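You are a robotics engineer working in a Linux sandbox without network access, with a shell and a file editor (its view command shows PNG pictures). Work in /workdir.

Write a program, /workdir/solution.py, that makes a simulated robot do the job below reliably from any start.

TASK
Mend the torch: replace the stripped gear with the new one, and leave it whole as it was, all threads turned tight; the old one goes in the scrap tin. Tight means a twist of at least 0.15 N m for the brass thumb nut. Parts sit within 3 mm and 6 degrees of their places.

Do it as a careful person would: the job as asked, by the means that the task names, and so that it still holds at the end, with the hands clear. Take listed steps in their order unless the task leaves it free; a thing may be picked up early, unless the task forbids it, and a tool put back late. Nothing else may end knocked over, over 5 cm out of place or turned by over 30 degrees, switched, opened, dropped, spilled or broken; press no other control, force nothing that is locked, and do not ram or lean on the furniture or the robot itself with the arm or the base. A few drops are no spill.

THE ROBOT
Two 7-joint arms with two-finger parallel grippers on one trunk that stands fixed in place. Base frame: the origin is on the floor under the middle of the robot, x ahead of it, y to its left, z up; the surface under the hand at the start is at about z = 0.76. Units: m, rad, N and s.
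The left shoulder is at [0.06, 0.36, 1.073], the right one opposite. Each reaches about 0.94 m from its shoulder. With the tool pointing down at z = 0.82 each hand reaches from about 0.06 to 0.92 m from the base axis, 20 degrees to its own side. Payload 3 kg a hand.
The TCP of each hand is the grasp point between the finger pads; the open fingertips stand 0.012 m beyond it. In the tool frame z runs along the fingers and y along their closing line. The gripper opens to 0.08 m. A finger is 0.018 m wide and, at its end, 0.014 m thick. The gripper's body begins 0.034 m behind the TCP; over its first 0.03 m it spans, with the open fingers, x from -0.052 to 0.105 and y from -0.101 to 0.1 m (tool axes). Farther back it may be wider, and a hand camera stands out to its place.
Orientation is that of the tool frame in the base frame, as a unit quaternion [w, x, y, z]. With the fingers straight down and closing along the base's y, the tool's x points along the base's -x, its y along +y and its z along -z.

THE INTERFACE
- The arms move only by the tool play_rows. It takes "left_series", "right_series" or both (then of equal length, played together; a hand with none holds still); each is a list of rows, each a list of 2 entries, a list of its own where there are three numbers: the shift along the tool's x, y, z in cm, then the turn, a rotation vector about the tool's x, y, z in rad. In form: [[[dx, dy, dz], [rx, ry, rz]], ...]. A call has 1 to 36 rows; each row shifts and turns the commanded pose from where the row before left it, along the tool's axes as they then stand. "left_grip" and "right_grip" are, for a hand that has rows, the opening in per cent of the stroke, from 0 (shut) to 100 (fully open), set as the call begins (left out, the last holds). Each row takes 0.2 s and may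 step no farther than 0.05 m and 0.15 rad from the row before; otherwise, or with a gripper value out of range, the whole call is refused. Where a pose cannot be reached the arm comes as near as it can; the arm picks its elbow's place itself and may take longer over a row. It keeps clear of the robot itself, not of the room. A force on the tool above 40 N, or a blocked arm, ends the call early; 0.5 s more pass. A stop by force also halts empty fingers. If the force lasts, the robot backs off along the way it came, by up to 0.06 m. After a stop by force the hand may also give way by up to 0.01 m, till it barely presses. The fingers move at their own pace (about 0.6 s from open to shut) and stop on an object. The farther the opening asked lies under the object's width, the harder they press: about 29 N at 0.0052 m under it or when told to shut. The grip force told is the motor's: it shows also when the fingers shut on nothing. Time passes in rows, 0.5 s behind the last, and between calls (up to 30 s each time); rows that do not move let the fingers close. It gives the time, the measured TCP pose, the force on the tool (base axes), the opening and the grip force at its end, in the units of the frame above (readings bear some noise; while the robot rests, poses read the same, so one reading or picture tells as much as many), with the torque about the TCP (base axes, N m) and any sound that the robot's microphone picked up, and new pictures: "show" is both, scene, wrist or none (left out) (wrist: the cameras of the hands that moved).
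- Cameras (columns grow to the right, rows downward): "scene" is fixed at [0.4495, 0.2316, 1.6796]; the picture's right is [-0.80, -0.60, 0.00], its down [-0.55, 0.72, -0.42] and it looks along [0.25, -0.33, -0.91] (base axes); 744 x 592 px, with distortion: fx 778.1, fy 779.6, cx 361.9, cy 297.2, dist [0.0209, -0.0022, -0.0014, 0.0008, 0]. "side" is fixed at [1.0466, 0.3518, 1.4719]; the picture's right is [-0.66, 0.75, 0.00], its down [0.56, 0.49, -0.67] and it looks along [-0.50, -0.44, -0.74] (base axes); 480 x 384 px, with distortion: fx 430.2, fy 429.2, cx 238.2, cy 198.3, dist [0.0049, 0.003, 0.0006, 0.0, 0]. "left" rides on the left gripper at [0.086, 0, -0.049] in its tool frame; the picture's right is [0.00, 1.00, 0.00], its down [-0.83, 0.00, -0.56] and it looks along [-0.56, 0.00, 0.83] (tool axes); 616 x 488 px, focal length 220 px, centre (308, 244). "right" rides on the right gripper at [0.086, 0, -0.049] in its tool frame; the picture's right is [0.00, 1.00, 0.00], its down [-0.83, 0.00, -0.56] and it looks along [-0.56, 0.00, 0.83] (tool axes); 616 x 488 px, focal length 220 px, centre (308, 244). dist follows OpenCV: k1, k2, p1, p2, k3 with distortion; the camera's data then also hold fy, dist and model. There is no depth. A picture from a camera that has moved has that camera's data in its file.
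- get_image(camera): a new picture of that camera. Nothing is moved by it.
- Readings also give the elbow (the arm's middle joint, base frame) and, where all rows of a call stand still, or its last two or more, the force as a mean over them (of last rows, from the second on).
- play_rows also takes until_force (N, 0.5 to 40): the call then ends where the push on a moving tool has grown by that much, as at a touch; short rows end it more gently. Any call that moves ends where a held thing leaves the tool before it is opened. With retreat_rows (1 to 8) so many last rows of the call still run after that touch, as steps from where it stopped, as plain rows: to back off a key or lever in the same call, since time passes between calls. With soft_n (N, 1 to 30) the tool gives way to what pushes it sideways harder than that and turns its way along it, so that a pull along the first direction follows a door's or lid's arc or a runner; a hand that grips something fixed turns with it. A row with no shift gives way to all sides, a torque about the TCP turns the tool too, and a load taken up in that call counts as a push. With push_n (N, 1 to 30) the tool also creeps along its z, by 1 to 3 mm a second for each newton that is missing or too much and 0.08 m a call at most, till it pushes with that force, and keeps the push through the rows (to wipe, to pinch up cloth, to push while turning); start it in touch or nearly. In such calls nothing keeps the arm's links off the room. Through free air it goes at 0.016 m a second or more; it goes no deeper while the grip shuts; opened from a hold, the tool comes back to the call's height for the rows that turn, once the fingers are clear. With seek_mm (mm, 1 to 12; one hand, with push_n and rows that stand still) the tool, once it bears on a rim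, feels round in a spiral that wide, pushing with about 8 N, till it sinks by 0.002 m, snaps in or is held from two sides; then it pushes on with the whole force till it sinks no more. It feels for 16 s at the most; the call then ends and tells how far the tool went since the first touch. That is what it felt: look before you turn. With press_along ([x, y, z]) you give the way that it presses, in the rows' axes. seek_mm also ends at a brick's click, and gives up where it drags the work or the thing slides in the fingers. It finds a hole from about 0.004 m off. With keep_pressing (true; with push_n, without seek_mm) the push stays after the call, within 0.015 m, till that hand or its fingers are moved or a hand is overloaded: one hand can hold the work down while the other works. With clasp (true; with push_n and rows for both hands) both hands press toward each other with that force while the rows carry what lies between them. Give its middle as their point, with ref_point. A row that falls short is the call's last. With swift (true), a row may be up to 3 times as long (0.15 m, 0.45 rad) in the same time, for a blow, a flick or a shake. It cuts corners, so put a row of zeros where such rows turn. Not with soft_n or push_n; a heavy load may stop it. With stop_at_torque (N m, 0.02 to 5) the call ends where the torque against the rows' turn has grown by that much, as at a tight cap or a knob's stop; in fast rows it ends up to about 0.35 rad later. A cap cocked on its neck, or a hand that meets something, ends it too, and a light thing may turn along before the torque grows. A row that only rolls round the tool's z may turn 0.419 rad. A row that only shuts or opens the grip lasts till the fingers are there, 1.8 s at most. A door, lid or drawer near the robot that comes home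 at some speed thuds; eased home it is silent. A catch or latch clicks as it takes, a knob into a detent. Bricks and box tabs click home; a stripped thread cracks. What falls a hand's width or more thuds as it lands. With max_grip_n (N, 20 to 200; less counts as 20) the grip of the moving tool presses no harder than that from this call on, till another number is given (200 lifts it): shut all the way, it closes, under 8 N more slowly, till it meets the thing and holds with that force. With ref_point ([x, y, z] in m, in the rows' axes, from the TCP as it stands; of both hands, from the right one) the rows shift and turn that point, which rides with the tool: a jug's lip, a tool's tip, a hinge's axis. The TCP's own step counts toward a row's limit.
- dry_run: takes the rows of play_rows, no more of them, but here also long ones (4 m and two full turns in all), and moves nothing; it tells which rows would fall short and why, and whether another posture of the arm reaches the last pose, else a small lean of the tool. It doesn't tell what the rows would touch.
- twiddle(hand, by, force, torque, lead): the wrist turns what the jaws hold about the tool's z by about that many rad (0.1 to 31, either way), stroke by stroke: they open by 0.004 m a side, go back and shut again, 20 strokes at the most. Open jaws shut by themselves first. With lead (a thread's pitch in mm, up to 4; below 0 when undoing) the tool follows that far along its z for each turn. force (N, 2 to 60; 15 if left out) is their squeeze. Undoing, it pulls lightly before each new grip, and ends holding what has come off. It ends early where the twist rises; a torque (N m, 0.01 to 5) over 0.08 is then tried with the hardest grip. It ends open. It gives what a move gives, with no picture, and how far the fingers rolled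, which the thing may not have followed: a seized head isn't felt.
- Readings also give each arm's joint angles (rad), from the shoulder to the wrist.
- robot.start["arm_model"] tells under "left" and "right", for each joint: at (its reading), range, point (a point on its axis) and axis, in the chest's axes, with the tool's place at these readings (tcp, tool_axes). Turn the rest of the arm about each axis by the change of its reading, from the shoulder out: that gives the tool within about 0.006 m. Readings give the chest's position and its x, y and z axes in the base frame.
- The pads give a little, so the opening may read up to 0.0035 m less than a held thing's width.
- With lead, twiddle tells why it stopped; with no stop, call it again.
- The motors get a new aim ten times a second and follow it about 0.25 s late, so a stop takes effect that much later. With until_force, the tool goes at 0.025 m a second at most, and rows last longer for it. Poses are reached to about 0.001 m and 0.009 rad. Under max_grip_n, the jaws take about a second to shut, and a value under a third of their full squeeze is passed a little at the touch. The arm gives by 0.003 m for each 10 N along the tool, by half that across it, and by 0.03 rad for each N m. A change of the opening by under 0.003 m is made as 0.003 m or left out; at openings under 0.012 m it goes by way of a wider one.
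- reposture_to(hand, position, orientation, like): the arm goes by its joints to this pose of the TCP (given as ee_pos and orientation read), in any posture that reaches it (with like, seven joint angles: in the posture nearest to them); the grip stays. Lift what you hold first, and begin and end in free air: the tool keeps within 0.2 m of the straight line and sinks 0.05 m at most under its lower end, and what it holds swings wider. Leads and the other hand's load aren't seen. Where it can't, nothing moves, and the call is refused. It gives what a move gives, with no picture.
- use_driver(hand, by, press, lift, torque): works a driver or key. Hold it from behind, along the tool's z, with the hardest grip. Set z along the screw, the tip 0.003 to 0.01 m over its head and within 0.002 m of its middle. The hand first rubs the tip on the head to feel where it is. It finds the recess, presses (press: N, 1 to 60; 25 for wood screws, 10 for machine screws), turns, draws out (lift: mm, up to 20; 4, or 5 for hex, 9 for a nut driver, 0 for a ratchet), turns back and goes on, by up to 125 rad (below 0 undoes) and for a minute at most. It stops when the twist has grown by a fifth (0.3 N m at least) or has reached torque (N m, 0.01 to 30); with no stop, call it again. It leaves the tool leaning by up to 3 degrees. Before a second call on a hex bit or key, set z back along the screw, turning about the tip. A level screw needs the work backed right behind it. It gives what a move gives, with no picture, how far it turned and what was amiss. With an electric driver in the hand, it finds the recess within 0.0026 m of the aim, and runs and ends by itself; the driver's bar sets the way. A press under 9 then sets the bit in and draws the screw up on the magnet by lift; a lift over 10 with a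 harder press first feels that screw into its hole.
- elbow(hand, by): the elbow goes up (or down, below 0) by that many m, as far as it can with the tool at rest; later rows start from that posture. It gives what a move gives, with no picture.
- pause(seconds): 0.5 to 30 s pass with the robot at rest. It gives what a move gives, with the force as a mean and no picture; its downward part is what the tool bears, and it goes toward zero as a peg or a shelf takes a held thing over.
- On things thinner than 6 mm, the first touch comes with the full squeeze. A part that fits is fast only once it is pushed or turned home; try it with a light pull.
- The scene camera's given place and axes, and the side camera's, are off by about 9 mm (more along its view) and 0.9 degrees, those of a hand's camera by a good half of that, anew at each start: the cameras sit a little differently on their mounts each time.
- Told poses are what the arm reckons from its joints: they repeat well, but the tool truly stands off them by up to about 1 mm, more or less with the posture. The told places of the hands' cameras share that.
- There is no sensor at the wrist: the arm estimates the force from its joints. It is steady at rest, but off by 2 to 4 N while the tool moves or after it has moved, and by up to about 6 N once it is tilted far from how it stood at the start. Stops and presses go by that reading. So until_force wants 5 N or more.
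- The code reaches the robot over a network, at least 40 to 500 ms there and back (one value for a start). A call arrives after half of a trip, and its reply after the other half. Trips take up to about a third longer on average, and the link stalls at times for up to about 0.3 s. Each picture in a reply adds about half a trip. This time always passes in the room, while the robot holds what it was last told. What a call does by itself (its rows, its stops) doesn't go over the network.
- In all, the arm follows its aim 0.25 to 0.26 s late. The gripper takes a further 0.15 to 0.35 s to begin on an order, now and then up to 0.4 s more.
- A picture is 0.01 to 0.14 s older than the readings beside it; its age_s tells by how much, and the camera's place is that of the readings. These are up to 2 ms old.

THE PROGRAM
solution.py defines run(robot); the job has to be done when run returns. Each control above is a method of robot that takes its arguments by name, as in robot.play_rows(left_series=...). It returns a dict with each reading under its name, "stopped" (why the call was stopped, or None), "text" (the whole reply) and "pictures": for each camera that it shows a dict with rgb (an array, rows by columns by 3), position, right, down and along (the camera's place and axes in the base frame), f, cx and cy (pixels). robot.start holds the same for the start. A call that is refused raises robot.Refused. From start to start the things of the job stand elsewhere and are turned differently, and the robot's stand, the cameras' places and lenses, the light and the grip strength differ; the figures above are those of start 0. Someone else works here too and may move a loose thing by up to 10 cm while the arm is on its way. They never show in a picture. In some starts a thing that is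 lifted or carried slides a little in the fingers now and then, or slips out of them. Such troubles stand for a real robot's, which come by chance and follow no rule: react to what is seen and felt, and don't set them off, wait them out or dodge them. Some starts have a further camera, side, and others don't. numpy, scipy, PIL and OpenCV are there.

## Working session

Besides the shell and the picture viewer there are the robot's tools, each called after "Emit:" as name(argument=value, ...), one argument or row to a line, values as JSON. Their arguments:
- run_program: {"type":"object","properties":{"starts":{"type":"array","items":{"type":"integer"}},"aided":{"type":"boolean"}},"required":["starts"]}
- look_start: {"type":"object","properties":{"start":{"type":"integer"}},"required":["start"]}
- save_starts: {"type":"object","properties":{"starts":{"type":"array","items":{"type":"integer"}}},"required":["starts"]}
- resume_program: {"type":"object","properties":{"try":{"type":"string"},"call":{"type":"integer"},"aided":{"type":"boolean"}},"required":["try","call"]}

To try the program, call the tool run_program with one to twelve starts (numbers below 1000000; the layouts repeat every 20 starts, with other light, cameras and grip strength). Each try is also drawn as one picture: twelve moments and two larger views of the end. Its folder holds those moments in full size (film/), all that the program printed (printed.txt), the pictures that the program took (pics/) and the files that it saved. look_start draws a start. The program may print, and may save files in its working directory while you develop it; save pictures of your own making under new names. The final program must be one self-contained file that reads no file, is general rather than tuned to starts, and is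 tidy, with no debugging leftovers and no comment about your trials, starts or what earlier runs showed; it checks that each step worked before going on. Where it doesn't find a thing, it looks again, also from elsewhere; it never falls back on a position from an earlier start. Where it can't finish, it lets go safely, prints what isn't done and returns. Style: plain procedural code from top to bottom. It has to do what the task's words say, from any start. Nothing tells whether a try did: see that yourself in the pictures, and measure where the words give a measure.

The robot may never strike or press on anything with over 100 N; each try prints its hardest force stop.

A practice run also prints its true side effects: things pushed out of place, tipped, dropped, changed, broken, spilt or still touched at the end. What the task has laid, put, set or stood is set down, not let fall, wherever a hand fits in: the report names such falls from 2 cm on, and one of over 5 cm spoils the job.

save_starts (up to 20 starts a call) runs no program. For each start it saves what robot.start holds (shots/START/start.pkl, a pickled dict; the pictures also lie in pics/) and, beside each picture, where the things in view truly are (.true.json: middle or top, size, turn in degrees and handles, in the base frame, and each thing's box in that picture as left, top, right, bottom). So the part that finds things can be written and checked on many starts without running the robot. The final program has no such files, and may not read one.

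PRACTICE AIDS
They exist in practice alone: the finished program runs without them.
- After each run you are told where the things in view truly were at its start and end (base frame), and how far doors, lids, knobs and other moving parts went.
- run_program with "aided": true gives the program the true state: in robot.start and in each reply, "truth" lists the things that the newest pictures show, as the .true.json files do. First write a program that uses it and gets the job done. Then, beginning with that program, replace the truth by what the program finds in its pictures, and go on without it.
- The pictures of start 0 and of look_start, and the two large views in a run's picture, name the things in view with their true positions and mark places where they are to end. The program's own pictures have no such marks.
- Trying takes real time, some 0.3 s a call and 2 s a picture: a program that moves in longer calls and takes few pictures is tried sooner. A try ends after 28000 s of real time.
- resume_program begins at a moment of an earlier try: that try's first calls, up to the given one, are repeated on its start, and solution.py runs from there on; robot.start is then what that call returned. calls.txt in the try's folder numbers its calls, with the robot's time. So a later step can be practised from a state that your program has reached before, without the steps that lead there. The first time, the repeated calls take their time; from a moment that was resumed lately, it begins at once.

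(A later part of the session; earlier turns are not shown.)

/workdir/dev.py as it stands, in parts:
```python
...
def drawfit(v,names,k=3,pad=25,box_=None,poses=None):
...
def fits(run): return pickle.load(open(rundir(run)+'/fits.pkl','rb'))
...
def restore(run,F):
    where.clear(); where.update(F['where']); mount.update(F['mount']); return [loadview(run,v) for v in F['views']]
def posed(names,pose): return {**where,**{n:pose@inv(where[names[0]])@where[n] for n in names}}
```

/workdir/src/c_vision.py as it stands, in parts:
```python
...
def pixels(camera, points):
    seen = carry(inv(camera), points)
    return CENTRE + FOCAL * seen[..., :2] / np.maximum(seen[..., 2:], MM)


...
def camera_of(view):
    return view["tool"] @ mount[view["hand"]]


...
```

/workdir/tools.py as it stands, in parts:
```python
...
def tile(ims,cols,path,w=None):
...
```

```bash
cd /workdir && cat > lg.sh <<'E'
# lg.sh run from-pattern to-pattern
sed -n "/$2/,/$3/p" runs/$1/log.txt | grep -v "tin_goal" | sed "s/stopped in row//; s/(left hand)://; s/the force on the tool changed.*/TOUCH/; s/{'until_force': 7}/uf/; s/ tilt 0//; s/^ *//; s/ Tz=[-0-9.]*//; s/ g=[0-9.]*//; s/  */ /g; s/{'max_grip_n': \([0-9]*\)}/g\1/" | grep -v "^[<>] find" | cut -c1-${4:-150}
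E
bash lg.sh 014_start1 "> mount_part cover" XXX | head -24; echo; bash lg.sh 014_start6 "> mount_part bridge" XXX | head -48; echo; bash lg.sh 014_start9 "> scrap_old" XXX | head -40
```

```text
> mount_part cover
> pick cover
> grasp left cover
#251 [511] l n=12 0.028 (744.6 391.7 866.1 y-89.8) F=[-0.4, 0.4, 2.0] w=0.0276 
fit@252 cover q=0.74 (744.0 387.5 760.8 y-90.1) d=[-0.3 -0.2 0.8 3.3 -4. -4.2] err [1. 0.5 0.8] -0.1
#253 [513] l n=3 (743.8 391.1 844.6 y-90.4) F=[-0.5, 0.1, 1.8] w=0.0276 
#254 [515] l n=8 uf (743.9 391.7 816.0 y-90.3) F=[-1.6, -0.5, 0.7] w=0.0276 
#255 [516] l n=1 0 g50 (743.9 391.6 815.9 y-89.8) F=[-0.9, 0.6, 0.4] w=0.0133 
< grasp True 7s
> lift left cover
#256 [518] l n=5 (743.7 392.1 835.0 y-89.8) F=[-0.2, 0.8, -1.5] w=0.0133 
look@257 held cover err [0.4 1.5 1.3] -0.2 w=0.0133
fit@257 cover q=0.98 (744.6 387.9 780.4 y-90.1) d=[ 0.5 0.2 0.1 -0.2 -2.3 1.4] err [0.6 0.9 1.4] -0.1
< lift True 4s
> insert cover (0.0 0.0 12.0 y0.0)
#258 [523] l n=18 (787.0 133.5 892.4 y-88.9) F=[-0.8, 1.5, 0.9] w=0.0133 
look@259 held cover err [1.1 0.4 1.6] -0.1 w=0.0133
fit@259 body q=0.00 (788.7 131.7 760.0 y-88.7) d=[-0. 0. 0. 0. 0. -0.] err [ 1.1 -0.3 0. ] 0.3
> search [view] [body, new gear, bridge]
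< search [(1085.0 -370.1 760.0 y32.5), 0.5217] 13s
#260 [540] l n=19 (714.9 131.6 1000.1 y0.0) F=[1.0, 0.6, 0.3] w=0.0133 
look@261 held cover err [0.4 1.4 1.2] -0.3 w=0.0133
> search [view] [body, new gear, bridge]
< search [(925.6 -21.0 760.0 y-121.6), 0.3559] 14s

> mount_part bridge
> pick bridge
> grasp left bridge
#211 [486] l n=13 0.022 (629.4 228.2 830.3 y-179.8) F=[-2.4, 0.8, -0.5] w=0.0237 
fit@212 bridge q=1.00 (628.1 228.5 760.2 y-179.9) d=[ 0.7 -0.3 0.2 0.2 1.5 0.5] err [-0.9 0.5 0.2] 0.1
#213 [489] l n=3 (628.6 227.3 809.9 y-179.8) F=[-1.3, 0.6, -1.2] w=0.0237 
#214 [491] l n=8 uf (627.6 229.5 779.3 y179.8) F=[-2.3, 0.0, 0.5] w=0.0237 
#215 [493] l n=1 0 g50 (627.6 229.3 779.4 y179.8) F=[-2.2, 0.1, 0.5] w=0.0111 
< grasp True 8s
> lift left bridge
#216 [494] l n=5 (627.9 229.4 799.2 y179.8) F=[0.2, 0.0, -2.6] w=0.0111 
look@217 held bridge err [-0.9 -0.3 -0.2] 0.1 w=0.0111
fit@217 bridge q=0.91 (628.9 229.4 779.7 y-180.0) d=[ -0.8 -0.7 -0.1 -0.8 -13.3 -1.9] err [-0.1 0.4 -0.3] 0.0
< lift True 4s
> insert bridge (-23.5 0.0 31.0 y0.0)
#218 [500] l n=15 (703.1 247.5 852.3 y-100.3) F=[-1.3, -0.3, -0.4] w=0.0111 
look@219 held bridge err [-0.7 -0.2 0.5] 0.4 tilt 1 w=0.0111
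fit@219 body q=0.84 (698.7 226.0 760.7 y-99.9) d=[-0.2 -0.2 0.7 -2. 1.8 -0.1] err [-0.7 0.6 0.8] 0.1
#220 [502] l n=1 uf (703.5 247.9 852.7 y-100.4) F=[-1.7, -0.7, -0.4] w=0.0111 
look@221 held bridge err [-0.3 0.4 0.3] -0.1 tilt 1 w=0.0111
fit@221 body q=0.82 (699.2 226.0 760.4 y-99.9) d=[-0.1 0.5 -0.3 0.6 0.5 0.3] err [-0.2 0.6 0.5] 0.1
fit@221 bridge q=0.97 (703.7 249.4 833.3 y-100.2) d=[-0.1 0. 0. 2. 7.4 -2.2] err [-0.3 0.4 0.3] -0.2 tilt 1
#222 [506] l n=7 uf (703.4 247.6 825.1 y-100.0) F=[-0.6, 0.4, -0.4] w=0.0111 
look@223 held bridge err [-0.9 0.1 0.6] 0.2 w=0.0111
fit@223 body q=0.86 (698.7 225.3 760.0 y-99.9) d=[ 0.7 -0.3 -0.5 -0.5 -5.3 -0.1] err [-0.6 -0.1 -0.1] 0.1
fit@223 bridge q=0.99 (703.1 249.1 805.6 y-99.7) d=[ 0. -0. 0. 1.3 -2.2 0.5] err [-0.9 0.1 0.6] 0.3
#224 [508] l n=1 uf (702.9 246.3 824.0 y-100.0) F=[-0.7, 0.1, 0.3] w=0.0111 
#225 [510] l n=5 uf (702.6 246.9 809.9 y-100.0) F=[-3.3, 2.2, 3.9] w=0.0111 
< insert True 21s
#226 [512] l n=1 0.022 (702.4 247.6 809.3 y-100.3) F=[-2.8, -1.2, 2.1] w=0.0208 
#227 [514] l n=5 (702.4 247.9 857.9 y-100.4) F=[-0.8, -2.1, -0.8] w=0.0221 
fit@228 body q=0.52 (694.8 218.9 761.0 y-97.5) d=[ 7. -2.8 1. -0.4 -2. 41.8] err [0.3 1.6 0.8] -0.5
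fit@228 bridge q=0.97 (697.8 244.5 795.0 y-89.2) d=[ 5.1 -3.9 4.9 103.8 -217.4 199.8] err [ 0.8 -2.5 9. ] -0.2 tilt 17
> pick bridge
> grasp left bridge
#229 [517] l n=4 0.022 (702.5 247.7 859.7 y-99.9) F=[-0.3, -0.2, -1.1] w=0.0221 
fit@230 body q=0.73 (694.4 217.6 760.7 y-97.5) d=[ 8.3 -2.9 0.7 -1.7 0.6 40.7] err [-0. 0.4 0.7] -0.5
#231 [520] l n=3 (697.9 241.2 840.0 y-98.0) F=[-2.3, -0.8, 0.7] w=0.0221 
#232 [522] l n=8 uf (697.5 241.1 814.4 y-97.5) F=[-3.7, -3.2, 6.7] w=0.0217 
#233 [523] l n=1 0.022 (697.6 241.2 814.4 y-97.5) F=[-3.2, -3.1, 6.3] w=0.0217 
#234 [525] l n=5 (697.7 241.7 860.6 y-97.5) F=[-1.3, 0.4, -0.9] w=0.0221 
< grasp False 11s
> grasp left bridge
#235 [526] l n=4 0.022 (696.9 240.4 860.5 y-98.0) F=[-1.4, -0.8, -0.8] w=0.0221 
fit@236 body q=0.74 (694.4 217.6 760.8 y-97.4) d=[ 0. -0. 0.8 -0.2 1.3 2.1] err [-0.1 0.3 0.9] -0.4
#237 [529] l n=3 (697.6 241.2 840.9 y-97.5) F=[-0.2, -0.6, -0.2] w=0.0221 
#238 [532] l n=8 uf (697.3 240.9 815.1 y-97.5) F=[0.5, 0.0, 1.2] w=0.0221 STOP: 8 TOUCH
#239 [533] l n=1 0.022 (697.3 240.9 815.0 y-97.5) F=[0.8, -0.3, 1.5] w=0.0221 

> scrap_old_gear
> grasp right old gear 6.0214 -0.5000
#489 [980] l n=24 (449.4 451.3 1029.5 y0.0) F=[1.7, 2.3, -0.2] w=0.0324 
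#490 [988] r n=35 0.024 (718.3 -62.9 833.0 y-165.4) F=[0.7, 1.7, -2.8] w=0.0242 
fit@491 old gear q=0.78 (723.1 -60.1 760.0 y-150.3) d=[-0.1 -1.6 -0. 0. 0. 0. ] err [-0.9 -0.1 -0. ] 
#492 [991] r n=3 (717.9 -61.6 813.1 y-165.2) F=[-0.7, -1.0, -2.0] w=0.0242 
#493 [993] r n=8 uf (717.9 -61.3 784.1 y-165.2) F=[-0.4, 0.1, -2.5] w=0.0242 
#494 [995] r n=1 0 g20 (717.7 -61.4 783.8 y-165.2) F=[-1.0, -0.2, -3.0] w=0.0109 
< grasp True 12s
> lift right old gear
#495 [996] r n=5 (717.9 -61.9 804.0 y-165.2) F=[1.0, 0.2, -4.6] w=0.0109 
look@496 held old gear err [-2.1 0.5 0.1] w=0.0109
fit@496 old gear q=0.55 (723.0 -60.5 776.8 y-150.3) d=[-0.1 0. -3.2 0. -6. -0. ] err [-2. 0.5 -3.2] 
< lift True 3s
#497 [1000] r n=8 (796.1 -58.0 836.0 y-135.0) F=[0.4, -0.8, -2.8] w=0.0109 
look@498 held old gear err [-1.5 -1. -0.1] w=0.0109
fit@498 tin q=0.69 (792.6 -48.3 762.0 y75.7) d=[ 0.2 12.6 2. 1.3 -0.6 4. ] err [0.6 0.7 2. ] 179.7
#499 [1002] r n=4 (783.4 -54.7 835.9 y-134.9) F=[0.7, 0.7, -1.9] w=0.0109 
look@500 held old gear err [-1. -0.6 0.1] tilt 1 w=0.0109
fit@500 tin q=0.59 (792.6 -48.6 761.6 y76.1) d=[-0.3 -0.1 1.6 0.5 -0.4 6.9] err [0.6 0.4 1.6] -179.9
> search [view] [tin]
< search [(792.6 -48.5 761.4 y76.0), 0.5875] 2s
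#502 [1015] r n=41 (662.7 -47.1 1000.0 y-0.0) F=[-0.1, -0.5, -2.3] w=0.0109 
look@503 held old gear err [ 5. 0.1 11. ] tilt 29 w=0.0109
> search [view] [tin]
< search [(802.6 -51.0 760.3 y75.5), 0.8163] 0s
#505 [1026] r n=41 (793.8 -58.0 836.2 y-134.8) F=[-0.9, 0.3, -0.5] w=0.0109 
look@506 held old gear err [-1.3 -0.7 -0.8] w=0.0109
fit@506 tin q=0.66 (792.3 -48.4 761.5 y76.2) d=[-0. 10.6 1.5 1.2 -0.8 11.8] err [0.3 0.6 1.5] -179.8
> set_down right old gear (786.8 -50.7 762.0 y-120.0)
#507 [1028] r n=5 (783.3 -54.3 815.6 y-135.1) F=[0.7, 1.4, -2.0] w=0.0109 
look@508 held old gear err [-1.1 -0.4 -0.1] tilt 1 w=0.0109
fit@508 old gear q=0.53 (786.9 -50.4 790.5 y-120.1) d=[-0. 0. -1.4 -0.1 -2.4 -0. ] err [-1.1 -0.4 -1.5] tilt 1
#509 [1032] r n=8 uf (784.3 -54.3 787.2 y-134.9) F=[-0.8, -0.4, 3.0] w=0.0109 
#510 [1034] r n=1 0.024 (784.2 -54.2 787.2 y-134.9) F=[-0.7, -0.7, -1.3] w=0.0238 
#511 [1035] r n=5 (783.6 -54.3 833.1 y-135.2) F=[1.8, -0.1, -3.5] w=0.0238 
< set_down True 8s
fit@512 old gear q=0.44 (787.1 -50.5 760.0 y-120.0) d=[ 0.9 -0.9 -0. -0. -0. -0. ] err [-1.9 -0.5 -4. ] 
> search [view] [old gear]
< search [(805.0 27.2 760.0 y0.0), 0.2162] 0s
```

```bash
cd /workdir && for s in 4 8 9; do echo "== $s"; bash lg.sh 014_start$s "> mount_part bridge" "< mount_part" 135 | sed -n '/> insert/,$p' | grep -v "look@\|^[<>] \(grasp\|lift\|pick\)" | head -17; done; cat > t5.py <<'E'
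from dev import *
import sys
ims=[]
for spec in sys.argv[2:]:
  run,calls=spec.split(':'); 
  for c in map(int,calls.split(',')):
    Fs=[F for F in fits(run) if F['views'][-1]['call']==c]; F=Fs[-1]
    v=restore(run,F)[-1]; h=int(sys.argv[1])
    u=pixels(camera_of(v),F['guess'][:3,3]+[0,0,.008]).astype(int); u=np.clip(u,h,[616-h,488-h])
    ims.append(drawfit(v,F['names'],k=max(1,round(200/h)),box_=(u[0]-h,u[1]-h,u[0]+h,u[1]+h),poses=posed(F['names'],F['pose'])))
tile(ims,4,'v/a.png')
E
python3 t5.py 100 014_start6:208,210,223,228
```

```text
== 4
> insert bridge (-23.5 0.0 31.0 y0.0)
#238 [555] l n=17 (640.5 75.4 850.9 y-88.1) F=[-0.5, -0.1, -0.7] w=0.0112 
fit@239 body q=0.86 (641.6 51.4 760.1 y-87.9) d=[-0.7 0.1 0.1 -4.9 -0.5 -1.1] err [-0.4 -0.6 0.1] 0.1
#240 [557] l n=1 uf (640.8 73.9 852.3 y-87.7) F=[-0.9, 0.3, -0.8] w=0.0112 
fit@241 body q=0.90 (641.3 51.2 759.7 y-87.9) d=[ 0.2 -0.2 -0.4 0.5 0.2 0.5] err [-0.7 -0.8 -0.3] 0.1
fit@241 bridge q=0.96 (640.8 74.3 832.6 y-87.7) d=[ 0.1 -0. 0. -0.6 -3.1 -1. ] err [-0.2 -0.7 -0.4] 0.3
#242 [561] l n=7 uf (641.0 74.3 824.4 y-87.7) F=[-0.2, -0.2, -1.0] w=0.0112 
fit@243 body q=0.74 (641.6 51.5 759.4 y-87.9) d=[-0.3 0.3 -0.3 -0.4 0.8 0.2] err [-0.4 -0.5 -0.6] 0.1
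fit@243 bridge q=0.97 (640.9 74.5 804.6 y-87.8) d=[-0. -0. -0.1 -0.7 -0.6 -1.1] err [-0.1 -0.5 -0.4] 0.2
#244 [564] l n=1 uf (640.7 74.5 824.1 y-87.7) F=[-0.5, 0.2, -1.2] w=0.0112 
#245 [566] l n=5 uf (641.5 74.8 809.9 y-88.3) F=[-2.6, 0.3, 3.4] w=0.0112 
< insert True 20s
#246 [567] l n=1 0.022 (641.6 74.8 809.4 y-88.3) F=[-2.4, 0.3, 4.7] w=0.021 
#247 [569] l n=5 (641.5 75.3 857.2 y-88.3) F=[-1.7, 0.4, -1.3] w=0.0221 
fit@248 body q=0.37 (639.2 48.4 760.4 y-87.2) d=[ 3. -2.5 1. 0.2 -3.1 11.7] err [-1.1 8.3 0.3] -0.2
fit@248 bridge q=0.24 (637.7 75.8 790.8 y-87.2) d=[-0.8 -3.7 0.9 -7.5 1. 18.4] err [-1.3 11.8 -0.2] -0.2
#249 [572] l n=4 0.022 (641.7 75.1 858.9 y-88.3) F=[-2.0, 0.0, -1.0] w=0.0221 
== 8
> insert bridge (-23.5 0.0 31.0 y0.0)
#217 [472] l n=16 (704.4 312.7 851.8 y-85.7) F=[-0.5, 1.2, -0.4] w=0.0109 
fit@218 body q=0.87 (705.3 288.2 760.1 y-85.4) d=[-0.4 -0.3 0.1 -4.2 -4.1 -1.1] err [-0.9 -0.9 0. ] -0.4
#219 [474] l n=1 uf (704.4 312.7 851.5 y-85.2) F=[-0.5, 1.6, -1.0] w=0.0109 
fit@220 body q=0.85 (705.4 288.2 760.2 y-85.3) d=[ 0. 0.1 0.1 -0.7 -0.5 0.4] err [-0.8 -0.9 0.1] -0.3
fit@220 bridge q=0.94 (704.1 311.7 833.6 y-85.1) d=[ 0.1 -0. -0. 1.1 -1.8 0.4] err [-0.9 -0.3 0.6] -0.1
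#221 [477] l n=8 uf (704.3 313.0 823.5 y-85.7) F=[1.1, 0.3, 0.9] w=0.0109 
fit@222 body q=0.77 (705.2 288.3 760.3 y-85.3) d=[-0.1 -0.1 0.1 -0.3 -2. -0. ] err [-1. -0.8 0.1] -0.3
fit@222 bridge q=0.95 (703.4 311.9 804.4 y-85.6) d=[ 0. 0. -0. -0.1 3.4 -0.8] err [-0.6 -0.1 0.4] 0.4
#223 [479] l n=1 uf (704.1 312.6 824.4 y-85.2) F=[0.9, 0.3, -0.1] w=0.0109 
#224 [481] l n=5 uf (703.9 313.0 809.8 y-85.1) F=[0.5, 1.6, 3.8] w=0.0109 
< insert True 18s
#225 [482] l n=1 0.022 (703.6 312.7 809.1 y-85.1) F=[1.5, 1.7, 2.3] w=0.021 
#226 [484] l n=5 (703.4 312.6 857.4 y-85.2) F=[0.6, 1.5, -0.1] w=0.0221 
fit@227 body q=0.31 (705.8 286.1 760.5 y-84.8) d=[ 2.2 0.3 0.2 0.5 0.1 10. ] err [-1.7 11. 0.3] 0.2
fit@227 bridge q=0.28 (702.8 319.0 790.1 y-85.5) d=[ -7. -0. 0.2 2.6 -28.7 -8.5] err [-2.2 21. -0.9] -0.5
#228 [486] l n=4 0.022 (703.7 311.7 858.6 y-85.1) F=[0.5, 0.6, 0.9] w=0.0221 
== 9
> insert bridge (-23.5 0.0 31.0 y0.0)
#237 [494] l n=16 (756.7 150.6 852.2 y-93.1) F=[-0.1, -0.9, 0.1] w=0.0109 
fit@238 body q=0.91 (755.7 126.8 759.9 y-92.6) d=[-0.1 -0.2 -0.1 -2.8 -7.2 -0.1] err [-0.1 -1.2 -0.3] 0.4
#239 [496] l n=1 uf (757.0 150.8 851.2 y-92.6) F=[0.4, -1.2, -0.1] w=0.0109 
fit@240 body q=0.90 (755.7 126.8 760.0 y-92.6) d=[ 0.1 0. 0.1 -0.3 -1.4 0.4] err [-0.1 -1.3 -0.3] 0.4
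fit@240 bridge q=0.97 (757.1 150.6 832.4 y-92.5) d=[ 0. -0.1 -0.1 0.4 0.2 -1.7] err [ 0.1 -1.4 -0.6] 0.5
#241 [499] l n=7 uf (756.5 151.4 823.6 y-93.1) F=[0.9, -0.4, -1.0] w=0.0109 
fit@242 body q=0.78 (755.9 126.8 759.9 y-92.6) d=[-0.1 0.2 -0.1 -1.5 -0.9 -0.2] err [ 0.1 -1.2 -0.4] 0.4
fit@242 bridge q=1.00 (757.0 151.0 804.8 y-93.1) d=[-0.1 0.1 0.1 -0.5 1. -1.9] err [ 0. -1. -0.2] -0.1
#243 [501] l n=1 uf (756.5 151.5 823.9 y-92.6) F=[0.4, -1.2, 0.8] w=0.0109 
#244 [503] l n=5 uf (757.4 149.9 809.5 y-92.6) F=[-0.3, 1.4, 6.0] w=0.0109 
< insert True 18s
#245 [504] l n=1 0.022 (757.2 149.9 809.3 y-92.6) F=[0.6, 0.1, 1.6] w=0.0207 
#246 [506] l n=5 (757.7 150.3 855.9 y-92.6) F=[1.4, -0.3, 0.3] w=0.0222 
fit@247 body q=0.55 (753.7 117.4 760.8 y-90.8) d=[ 9.5 -1.7 0.9 0.6 -5.9 31.1] err [0.1 1.4 0.4] 0.2
fit@247 bridge q=0.80 (754.4 138.8 791.0 y-90.5) d=[11. -2.3 0.4 0.8 16.7 36.8] err [ 0.4 -1.2 0. ] 0.5
#248 [509] l n=4 0.022 (756.6 150.3 860.9 y-92.6) F=[-0.3, 0.9, 1.0] w=0.0222 Traceback (most recent call last):
  File "/workdir/t5.py", line 7, in <module>
    Fs=[F for F in fits(run) if F['views'][-1]['call']==c]; F=Fs[-1]
                                                              ~~^^^^
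IndexError: list index out of range
```

```bash
cd /workdir && ls && wc -l src/*.py
```

```text
D.pkl
Ls0.pkl
Ls1.pkl
Ls2.pkl
Sc.pkl
bun.py
calib.py
dbg.py
dev.py
e.py
ed.py
fcal.py
fcal2.py
he14.npy
lay.py
lay2.py
layouts.pkl
lg.sh
m14.npy
mk.py
mock.py
mockall.sh
old_e_move.py
pics
runs
shots
show.py
solution.py
src
start0
t1.py
t2.py
t3.py
t4.py
t5.py
t6.py
tl.sh
tools.py
tri.py
v
x1.py
xlib.py
xp.py
  112 src/a_geom.py
   62 src/b_model.py
  133 src/c_vision.py
  134 src/d_find.py
  171 src/e_plan.py
  117 src/f_move.py
  160 src/g_handle.py
  237 src/h_steps.py
   70 src/i_run.py
 1196 total
```

```bash
cd /workdir && cat src/a_geom.py src/b_model.py src/c_vision.py
```

```text
from itertools import product

import cv2
import numpy as np
from scipy.spatial.transform import Rotation

MM = 0.001
TABLE = 0.76
inv = np.linalg.inv


# ---------------------------------------------------------------- poses and solids

def frame(x=0.0, y=0.0, z=0.0, yaw=0.0):
    c, s = np.cos(yaw), np.sin(yaw)
    return np.array([[c, -s, 0, x], [s, c, 0, y], [0, 0, 1, z], [0, 0, 0, 1.0]])


def twist(shift=(0, 0, 0), turn=(0, 0, 0)):
    pose = frame(*shift)
    pose[:3, :3] = Rotation.from_rotvec(turn).as_matrix()
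    return pose


def untwist(pose):
    return np.r_[pose[:3, 3], Rotation.from_matrix(pose[:3, :3]).as_rotvec()]


def carry(pose, points):
    return np.asarray(points) @ pose[:3, :3].T + pose[:3, 3]


def yaw_of(pose):
    return np.arctan2(pose[1, 0], pose[0, 0])


def level(pose, height=TABLE):
    return frame(*pose[:2, 3], height, yaw_of(pose))


def wrap(angle):
    return (angle + np.pi) % (2 * np.pi) - np.pi


def unit(vectors):
    return vectors / (np.linalg.norm(vectors, axis=-1, keepdims=True) + 1e-12)


def box(colour, x0, x1, y0, y1, z0, z1, is_round=False):
    """A solid is (colour, is_round, map from the unit cube or cylinder). Measures are in mm."""
    low, high = np.array([x0, y0, z0]) * MM, np.array([x1, y1, z1]) * MM
    return colour, is_round, frame(*(low + high) / 2) @ np.diag([*(high - low) / 2, 1])


def rod(colour, x, y, radius, z0, z1):
    return box(colour, x - radius, x + radius, y - radius, y + radius, z0, z1, True)


def barrel(colour, x0, x1, y, z, radius):
    return placed(twist(turn=(0, np.pi / 2, 0)), [rod(colour, -z, y, radius, x0, x1)])[0]


def placed(pose, solids):
    return [(colour, is_round, pose @ shape) for colour, is_round, shape in solids]


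def cast(solids, eye, rays):
    """For each ray, the index of the first solid that it meets (-1: none) and how far along that is."""
    first, depth = np.full(len(rays), -1), np.full(len(rays), np.inf)
    with np.errstate(all="ignore"):
        for index, (_, is_round, shape) in enumerate(solids):
            back = inv(shape)
            start, way = carry(back, eye), back[:3, :3] @ rays.T
            one, other = (-1 - start[:, None]) / way, (1 - start[:, None]) / way
            near, far = np.minimum(one, other), np.maximum(one, other)
            if is_round:
                square = way[0] ** 2 + way[1] ** 2
                middle = -(start[:2] @ way[:2]) / square
                half = np.sqrt(middle ** 2 - (start[:2] @ start[:2] - 1) / square)
                near[0], far[0] = middle - half, middle + half
            near, far = near.max(0), far.min(0)
            hit = (near < far) & (near > 0) & (near < depth)
            first[hit], depth[hit] = index, near[hit]
    return first, depth


def outline(solid, eye, spacing):
    """Points and directions along a solid's edges, and along its two horizons if it is round."""
    _, is_round, shape = solid
    size = 2 * np.linalg.norm(shape[:3, :3], axis=0)
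    points, ways = [], []

    def line(through, axis):
        count = int(min(size[axis] / spacing, 40) + 0.5)
        along = np.eye(3)[axis]
        points.append(through + np.outer((2 * np.arange(count) + 1 - count) / max(count, 1), along))
        ways.append(np.tile(along, (count, 1)))

    if is_round:
        angle = np.linspace(0, 2 * np.pi, int(max(np.pi * size[0] / spacing, 12)), endpoint=False)
        for z in (1, -1)[:1 + int(size[2] > 0.3 * MM)]:
            points.append(np.c_[np.cos(angle), np.sin(angle), 0 * angle + z])
            ways.append(np.c_[-np.sin(angle), np.cos(angle), 0 * angle])
        x, y, _ = carry(inv(shape), eye)
        for side in (-1, 1):
            horizon = np.arctan2(y, x) + side * np.arccos(1 / max(np.hypot(x, y), 1))
            line([np.cos(horizon), np.sin(horizon), 0], 2)
    else:
        for axis in range(3):
            for corner in ((0, 1, 1), (0, 1, -1), (0, -1, 1), (0, -1, -1)):
                line(np.roll(corner, axis), axis)
    return carry(shape, np.vstack(points)), unit(np.vstack(ways) @ shape[:3, :3].T)


# ---------------------------------------------------------------- what the things look like

COLOURS = {
    "wood": (140, 76, 42), "floor": (125, 110, 92), "paper": (205, 195, 182), "black": (20, 14, 12),
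    "grey": (50, 43, 40), "yellow": (202, 148, 28), "red": (170, 27, 16), "tin": (135, 20, 14),
    "steel": (112, 100, 92), "white": (202, 192, 182), "green": (32, 72, 28), "blue": (31, 60, 130),
    "brass": (189, 136, 46), "knurl": (111, 60, 6), "orange": (215, 104, 30), "rust": (75, 14, 3),
    "brown": (115, 66, 33), "umber": (34, 11, 4),
}
STUDS = (-59.5, 79.5)
AXLE, PIN, DOWELS, KNOB = 26.5, -9.5, -23.5, 34.1
TOOTH = 0.0022


def gear_solids(face, teeth):
    return [rod(teeth, 0, 0, 19.4, 0, 6.7), rod(face, 0, 0, 19.4, 6.7, 6.8), rod(teeth, 0, 0, 7.2, 6.7, 17.8),
            rod(face, 0, 0, 7.2, 17.8, 17.9), rod("black", 0, 0, 2.1, 17.9, 18)]


NUT = [rod("knurl", 0, 0, 5, 0, 4), rod("knurl", 0, 0, 12.6, 4, 13.8), rod("brass", 0, 0, 12.6, 13.8, 13.9),
       rod("black", 0, 0, 3.1, 13.9, 14)]
SOLIDS = {
    "body": [box("black", -94, 92, -35.5, 35.5, 0.5, 10.8), box("yellow", -101, -93.8, -33.3, 33.3, 1, 53),
             barrel("yellow", -110.3, -101, 0, 31, 25.5), barrel("yellow", -135.2, -110.3, 0, 31, 30),
             barrel("black", -145.6, -135.2, 0, 31, 30.2), box("red", -126.1, -115.1, -6.6, 6.6, 58, 63.5),
             box("green", -85.7, -47.7, -28, -13.8, 10, 13.9), barrel("green", -83.3, -45.3, 21.4, 17, 6.8),
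             rod("white", -37.5, 0, 8.7, 12, 30), rod("black", -37.5, 0, 2, 30, 30.1),
             rod("steel", PIN, 0, 2, 12, 22.7), rod("black", AXLE, 0, 7, 10, 20), rod("steel", AXLE, 0, 2, 20, 29),
             *[rod("black", x, 0, 5.3, 10, 47.6) for x in STUDS], *[rod("steel", x, 0, 3, 47.6, 63.1) for x in STUDS],
             *[rod("black", DOWELS, y, 3.9, 10, 30.6) for y in (-25.8, 25.8)],
             *[rod("steel", DOWELS, y, 2.5, 30.6, 36.4) for y in (-25.8, 25.8)]],
    "cover": [box("yellow", -92.4, 92.4, -36, 36, 0, 38.8), box("yellow", -17, 17, -7, 7, 38.8, 51.4),
              rod("yellow", AXLE, 0, 9.3, 38.8, 52.6), *[rod("black", x, 0, 4, 38.8, 38.9) for x in STUDS]],
    "crank": [rod("grey", 0, 0, 9.6, 52.6, 70.9), box("grey", 0, 39.9, -4.6, 4.6, 62, 69.7),
              rod("red", KNOB, 0, 6.6, 69.7, 84.8)],
    "bridge": [box("blue", -19, 19, -31.9, 31.9, 0, 2.4), box("blue", -10.7, 10.7, -5, 5, 2.4, 15),
               *[rod("black", 0, y, 3, 2.4, 2.5) for y in (-25.8, 25.8)]],
    "head nut": NUT,
    "tail nut": NUT,
    "new gear": gear_solids("orange", "rust"),
    "old gear": gear_solids("brown", "umber"),
    "tin": [box("tin", -42, 42, -34, 34, 1, 2), *[box("tin", x - 1, x + 1, -34, 34, 2, 21) for x in (-41, 41)],
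            *[box("tin", -42, 42, y - 1, y + 1, 2, 21) for y in (-33, 33)]],
    "leaflet": placed(twist(turn=(0, 0.295, 0)), [box("paper", 0, 3, -210, 210, 0, 303)]),
    "table": [box("wood", 0, 900, -1500, 0, -25, 0)],
}

# Edges of a finger in the tool frame, y counted from its pad: two ends (mm), sign of the step in brightness, points.
FINGER_EDGES = [
    (7.19, 8.81, 10.94, 6.10, -0.46, 11.60, 1, 8),
    (8.80, 9.29, 6.32, 8.87, 9.38, -6.29, -1, 14),
    (8.47, 7.92, -5.87, -9.90, 7.89, -5.89, -1, 10),
    (-8.73, 7.80, -5.44, -9.30, -0.21, -5.02, -1, 8),
    (-8.87, -0.05, -1.69, -6.93, 0.31, 2.67, -1, 6),
    (8.55, 14.27, 13.21, 9.04, 14.38, -0.48, 0, 12),
    (8.63, 12.62, -0.61, 10.55, 22.94, -18.97, 0, 20),
    (10.67, 25.08, -21.48, 11.01, 24.92, -31.88, 0, 12),
    (-8.84, 7.75, -5.72, -10.13, 15.78, -19.31, 0, 16),
    (-9.98, 11.56, -22.91, -10.33, 11.57, -27.99, 0, 6),
]


# ---------------------------------------------------------------- fitting a model's edges to pictures

FOCAL, CENTRE = 220.4, np.array([307.5, 243.5])
OPPONENT = np.array([[0.3, 0.3, 0.3], [1, -1, 0], [0, 1, -1]], np.float32)
LENS = frame(0.086, 0, -0.0486) @ twist(turn=(0, -0.5972, 0)) @ frame(yaw=np.pi / 2)

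where = {}
mount = {"left": LENS, "right": LENS}


def pixels(camera, points):
    seen = carry(inv(camera), points)
    return CENTRE + FOCAL * seen[..., :2] / np.maximum(seen[..., 2:], MM)


def rays_through(camera, spots):
    return np.c_[(spots - CENTRE) / FOCAL, np.ones(len(spots))] @ camera[:3, :3].T


def sample(image, spots):
    spots = spots.astype(np.float32)
    return cv2.remap(image, spots[..., 0], spots[..., 1], cv2.INTER_CUBIC, borderMode=cv2.BORDER_REPLICATE)


def make_view(hand, rgb, tool, opening):
    image = cv2.GaussianBlur(rgb.astype(np.float32), (0, 0), 0.6) @ OPPONENT.T
    return {"hand": hand, "rgb": rgb, "image": image, "tool": tool, "opening": opening}


def camera_of(view):
    return view["tool"] @ mount[view["hand"]]


def finger_solids(opening):
    half = opening / MM / 2
    finger = [box(None, -9.5, 9.5, half, half + 14.5, -6, 12.3), box(None, -11, 11, half + 7, half + 20, -34, -4),
              box(None, -11, 11, half + 7, half + 26, -34, -12)]
    return finger + placed(frame(yaw=np.pi), finger)


def scenery(view, poses):
    """The solids of the given things and of the hand that took the view, and the owner of each."""
    solids = placed(view["tool"], finger_solids(view["opening"]) + [box(None, -34, 34, -102, 102, -100, -33)])
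    owners = ["hand"] * len(solids)
    for name, pose in poses.items():
        solids += placed(pose, SOLIDS[name])
        owners += [name] * len(SOLIDS[name])
    return solids, np.array(owners)


def across(camera, points, ways):
    spots = pixels(camera, points)
    along = unit(pixels(camera, points + ways * 0.1 * MM) - spots)
    return spots, np.c_[along[:, 1], -along[:, 0]]


def visible_edges(view, names, poses):
    """Edge points of the named things that part two colours in this view, with the colour step across each."""
    camera = camera_of(view)
    eye = camera[:3, 3]
    solids, owners = scenery(view, poses)
    spacing = max(4 * np.linalg.norm(poses[names[0]][:3, 3] - eye) / FOCAL, 1.5 * MM)
    pieces = {index: outline(solids[index], eye, spacing) for index in np.flatnonzero(np.isin(owners, names))}
    source = np.concatenate([np.full(len(piece[0]), index) for index, piece in pieces.items()])
    points, ways = (np.vstack(column) for column in zip(*pieces.values()))
    spots, normals = across(camera, points, ways)
    probes = spots + np.array([-2.0, -0.5, 0.5, 2.0])[:, None, None] * normals
    first = cast(solids, eye, rays_through(camera, probes.reshape(-1, 2)))[0].reshape(4, -1)
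    palette = np.array([COLOURS.get(solid[0], (np.nan,) * 3) for solid in solids] + [COLOURS["floor"]]) @ OPPONENT.T
    colour = palette[first]
    step = colour[2] - colour[1]
    keep = (colour[0] == colour[1]).all(1) & (colour[2] == colour[3]).all(1) & (np.linalg.norm(step, axis=1) > 35)
    keep &= (first[1:3] == source).any(0) & (cast(solids, eye, points - eye)[1] > 0.99)
    keep &= (abs(spots - CENTRE) < CENTRE - 4).all(1)
    return points[keep], normals[keep], step[keep], source[keep]


def find_edges(image, spots, normals, steps, reach):
    """How far along its normal each expected colour step lies, and how clear it is (0: not there)."""
    stride = 0.5 if reach < 8 else 1.0
    offsets = np.arange(-reach - 2 * stride, reach + 2.1 * stride, stride)
    profile = sample(image, spots[:, None] + normals[:, None] * offsets[:, None])
    slope, offsets = (profile[:, 2:] - profile[:, :-2]) / (2 * stride), offsets[2:-2]
    size = np.linalg.norm(steps, axis=1)[:, None]
    strength = np.linalg.norm(slope, axis=2)
    match = np.where(size > 0, np.einsum("nsc,nc->ns", slope, unit(steps)), strength)
    before, peak, after = match[:, :-2], match[:, 1:-1], match[:, 2:]
    clarity = np.minimum(peak / np.maximum(0.25 * size, 20), 1) * (peak / (strength[:, 1:-1] + 1e-6)) ** 2
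    clarity *= (peak >= before) & (peak > after) & (clarity > 0.2)
    best = np.arange(len(spots)), np.argmax(clarity * np.exp(-0.5 * (offsets / reach) ** 2), axis=1)
    fine = (after - before)[best] / np.maximum((2 * peak - before - after)[best], 1e-6)
    return offsets[best[1]] + np.clip(fine, -1, 1) * stride / 2, clarity[best]


def adjust(pose, prior, slack, sightings, scale):
    """The pose that best lays the sighted edge points on their edges and stays within slack of the prior."""
    def misses(trial):
        return np.concatenate([((pixels(camera, carry(trial, points)) - found) * normals).sum(1)
                               for camera, points, found, normals, _ in sightings])

    clarity = np.concatenate([sighting[4] for sighting in sightings])
    for _ in range(4):
        miss = misses(pose)
        slopes = np.array([misses(pose @ twist(*nudge.reshape(2, 3))) - miss for nudge in np.eye(6) * 1e-5]) / 1e-5
        weight = clarity / (1 + (miss / scale) ** 2) / max(1, scale) ** 2
        hold = 1 / np.asarray(slack) ** 2
        change = np.linalg.solve((slopes * weight) @ slopes.T + np.diag(hold),
                                 -(slopes * weight) @ miss - hold * untwist(inv(prior) @ pose))
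        pose = pose @ twist(change[:3], change[3:])
    return pose, np.mean((abs(misses(pose)) < max(1.5, 2.25 * scale)) & (clarity > 0))


def fit(views, names, guess, slack, reaches=(24, 12, 6, 3, 2)):
    """Fits things that move as one; guess is the pose of the first. Gives its pose and the share of edges found."""
    riders = {name: inv(where[names[0]]) @ where[name] for name in names[1:]}
    distance = min(np.linalg.norm((camera_of(view) - guess)[:3, 3]) for view in views)
    pose, share = guess, 0.0
    for reach in np.maximum(reaches, TOOTH * FOCAL / distance if "gear" in names[0] else 0):
        poses = {**where, names[0]: pose, **{name: pose @ offset for name, offset in riders.items()}}
        sightings = []
        for view in views:
            points, normals, steps, _ = visible_edges(view, names, poses)
            if len(points) >= 10:
                spots = pixels(camera_of(view), points)
                offsets, clarity = find_edges(view["image"], spots, normals, steps, reach)
                found = spots + normals * offsets[:, None]
                sightings.append((camera_of(view), carry(inv(pose), points), found, normals, clarity))
        if not sightings:
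            return guess, 0.0
        pose, share = adjust(pose, guess, slack, sightings, reach / 3)
    return pose, share
```

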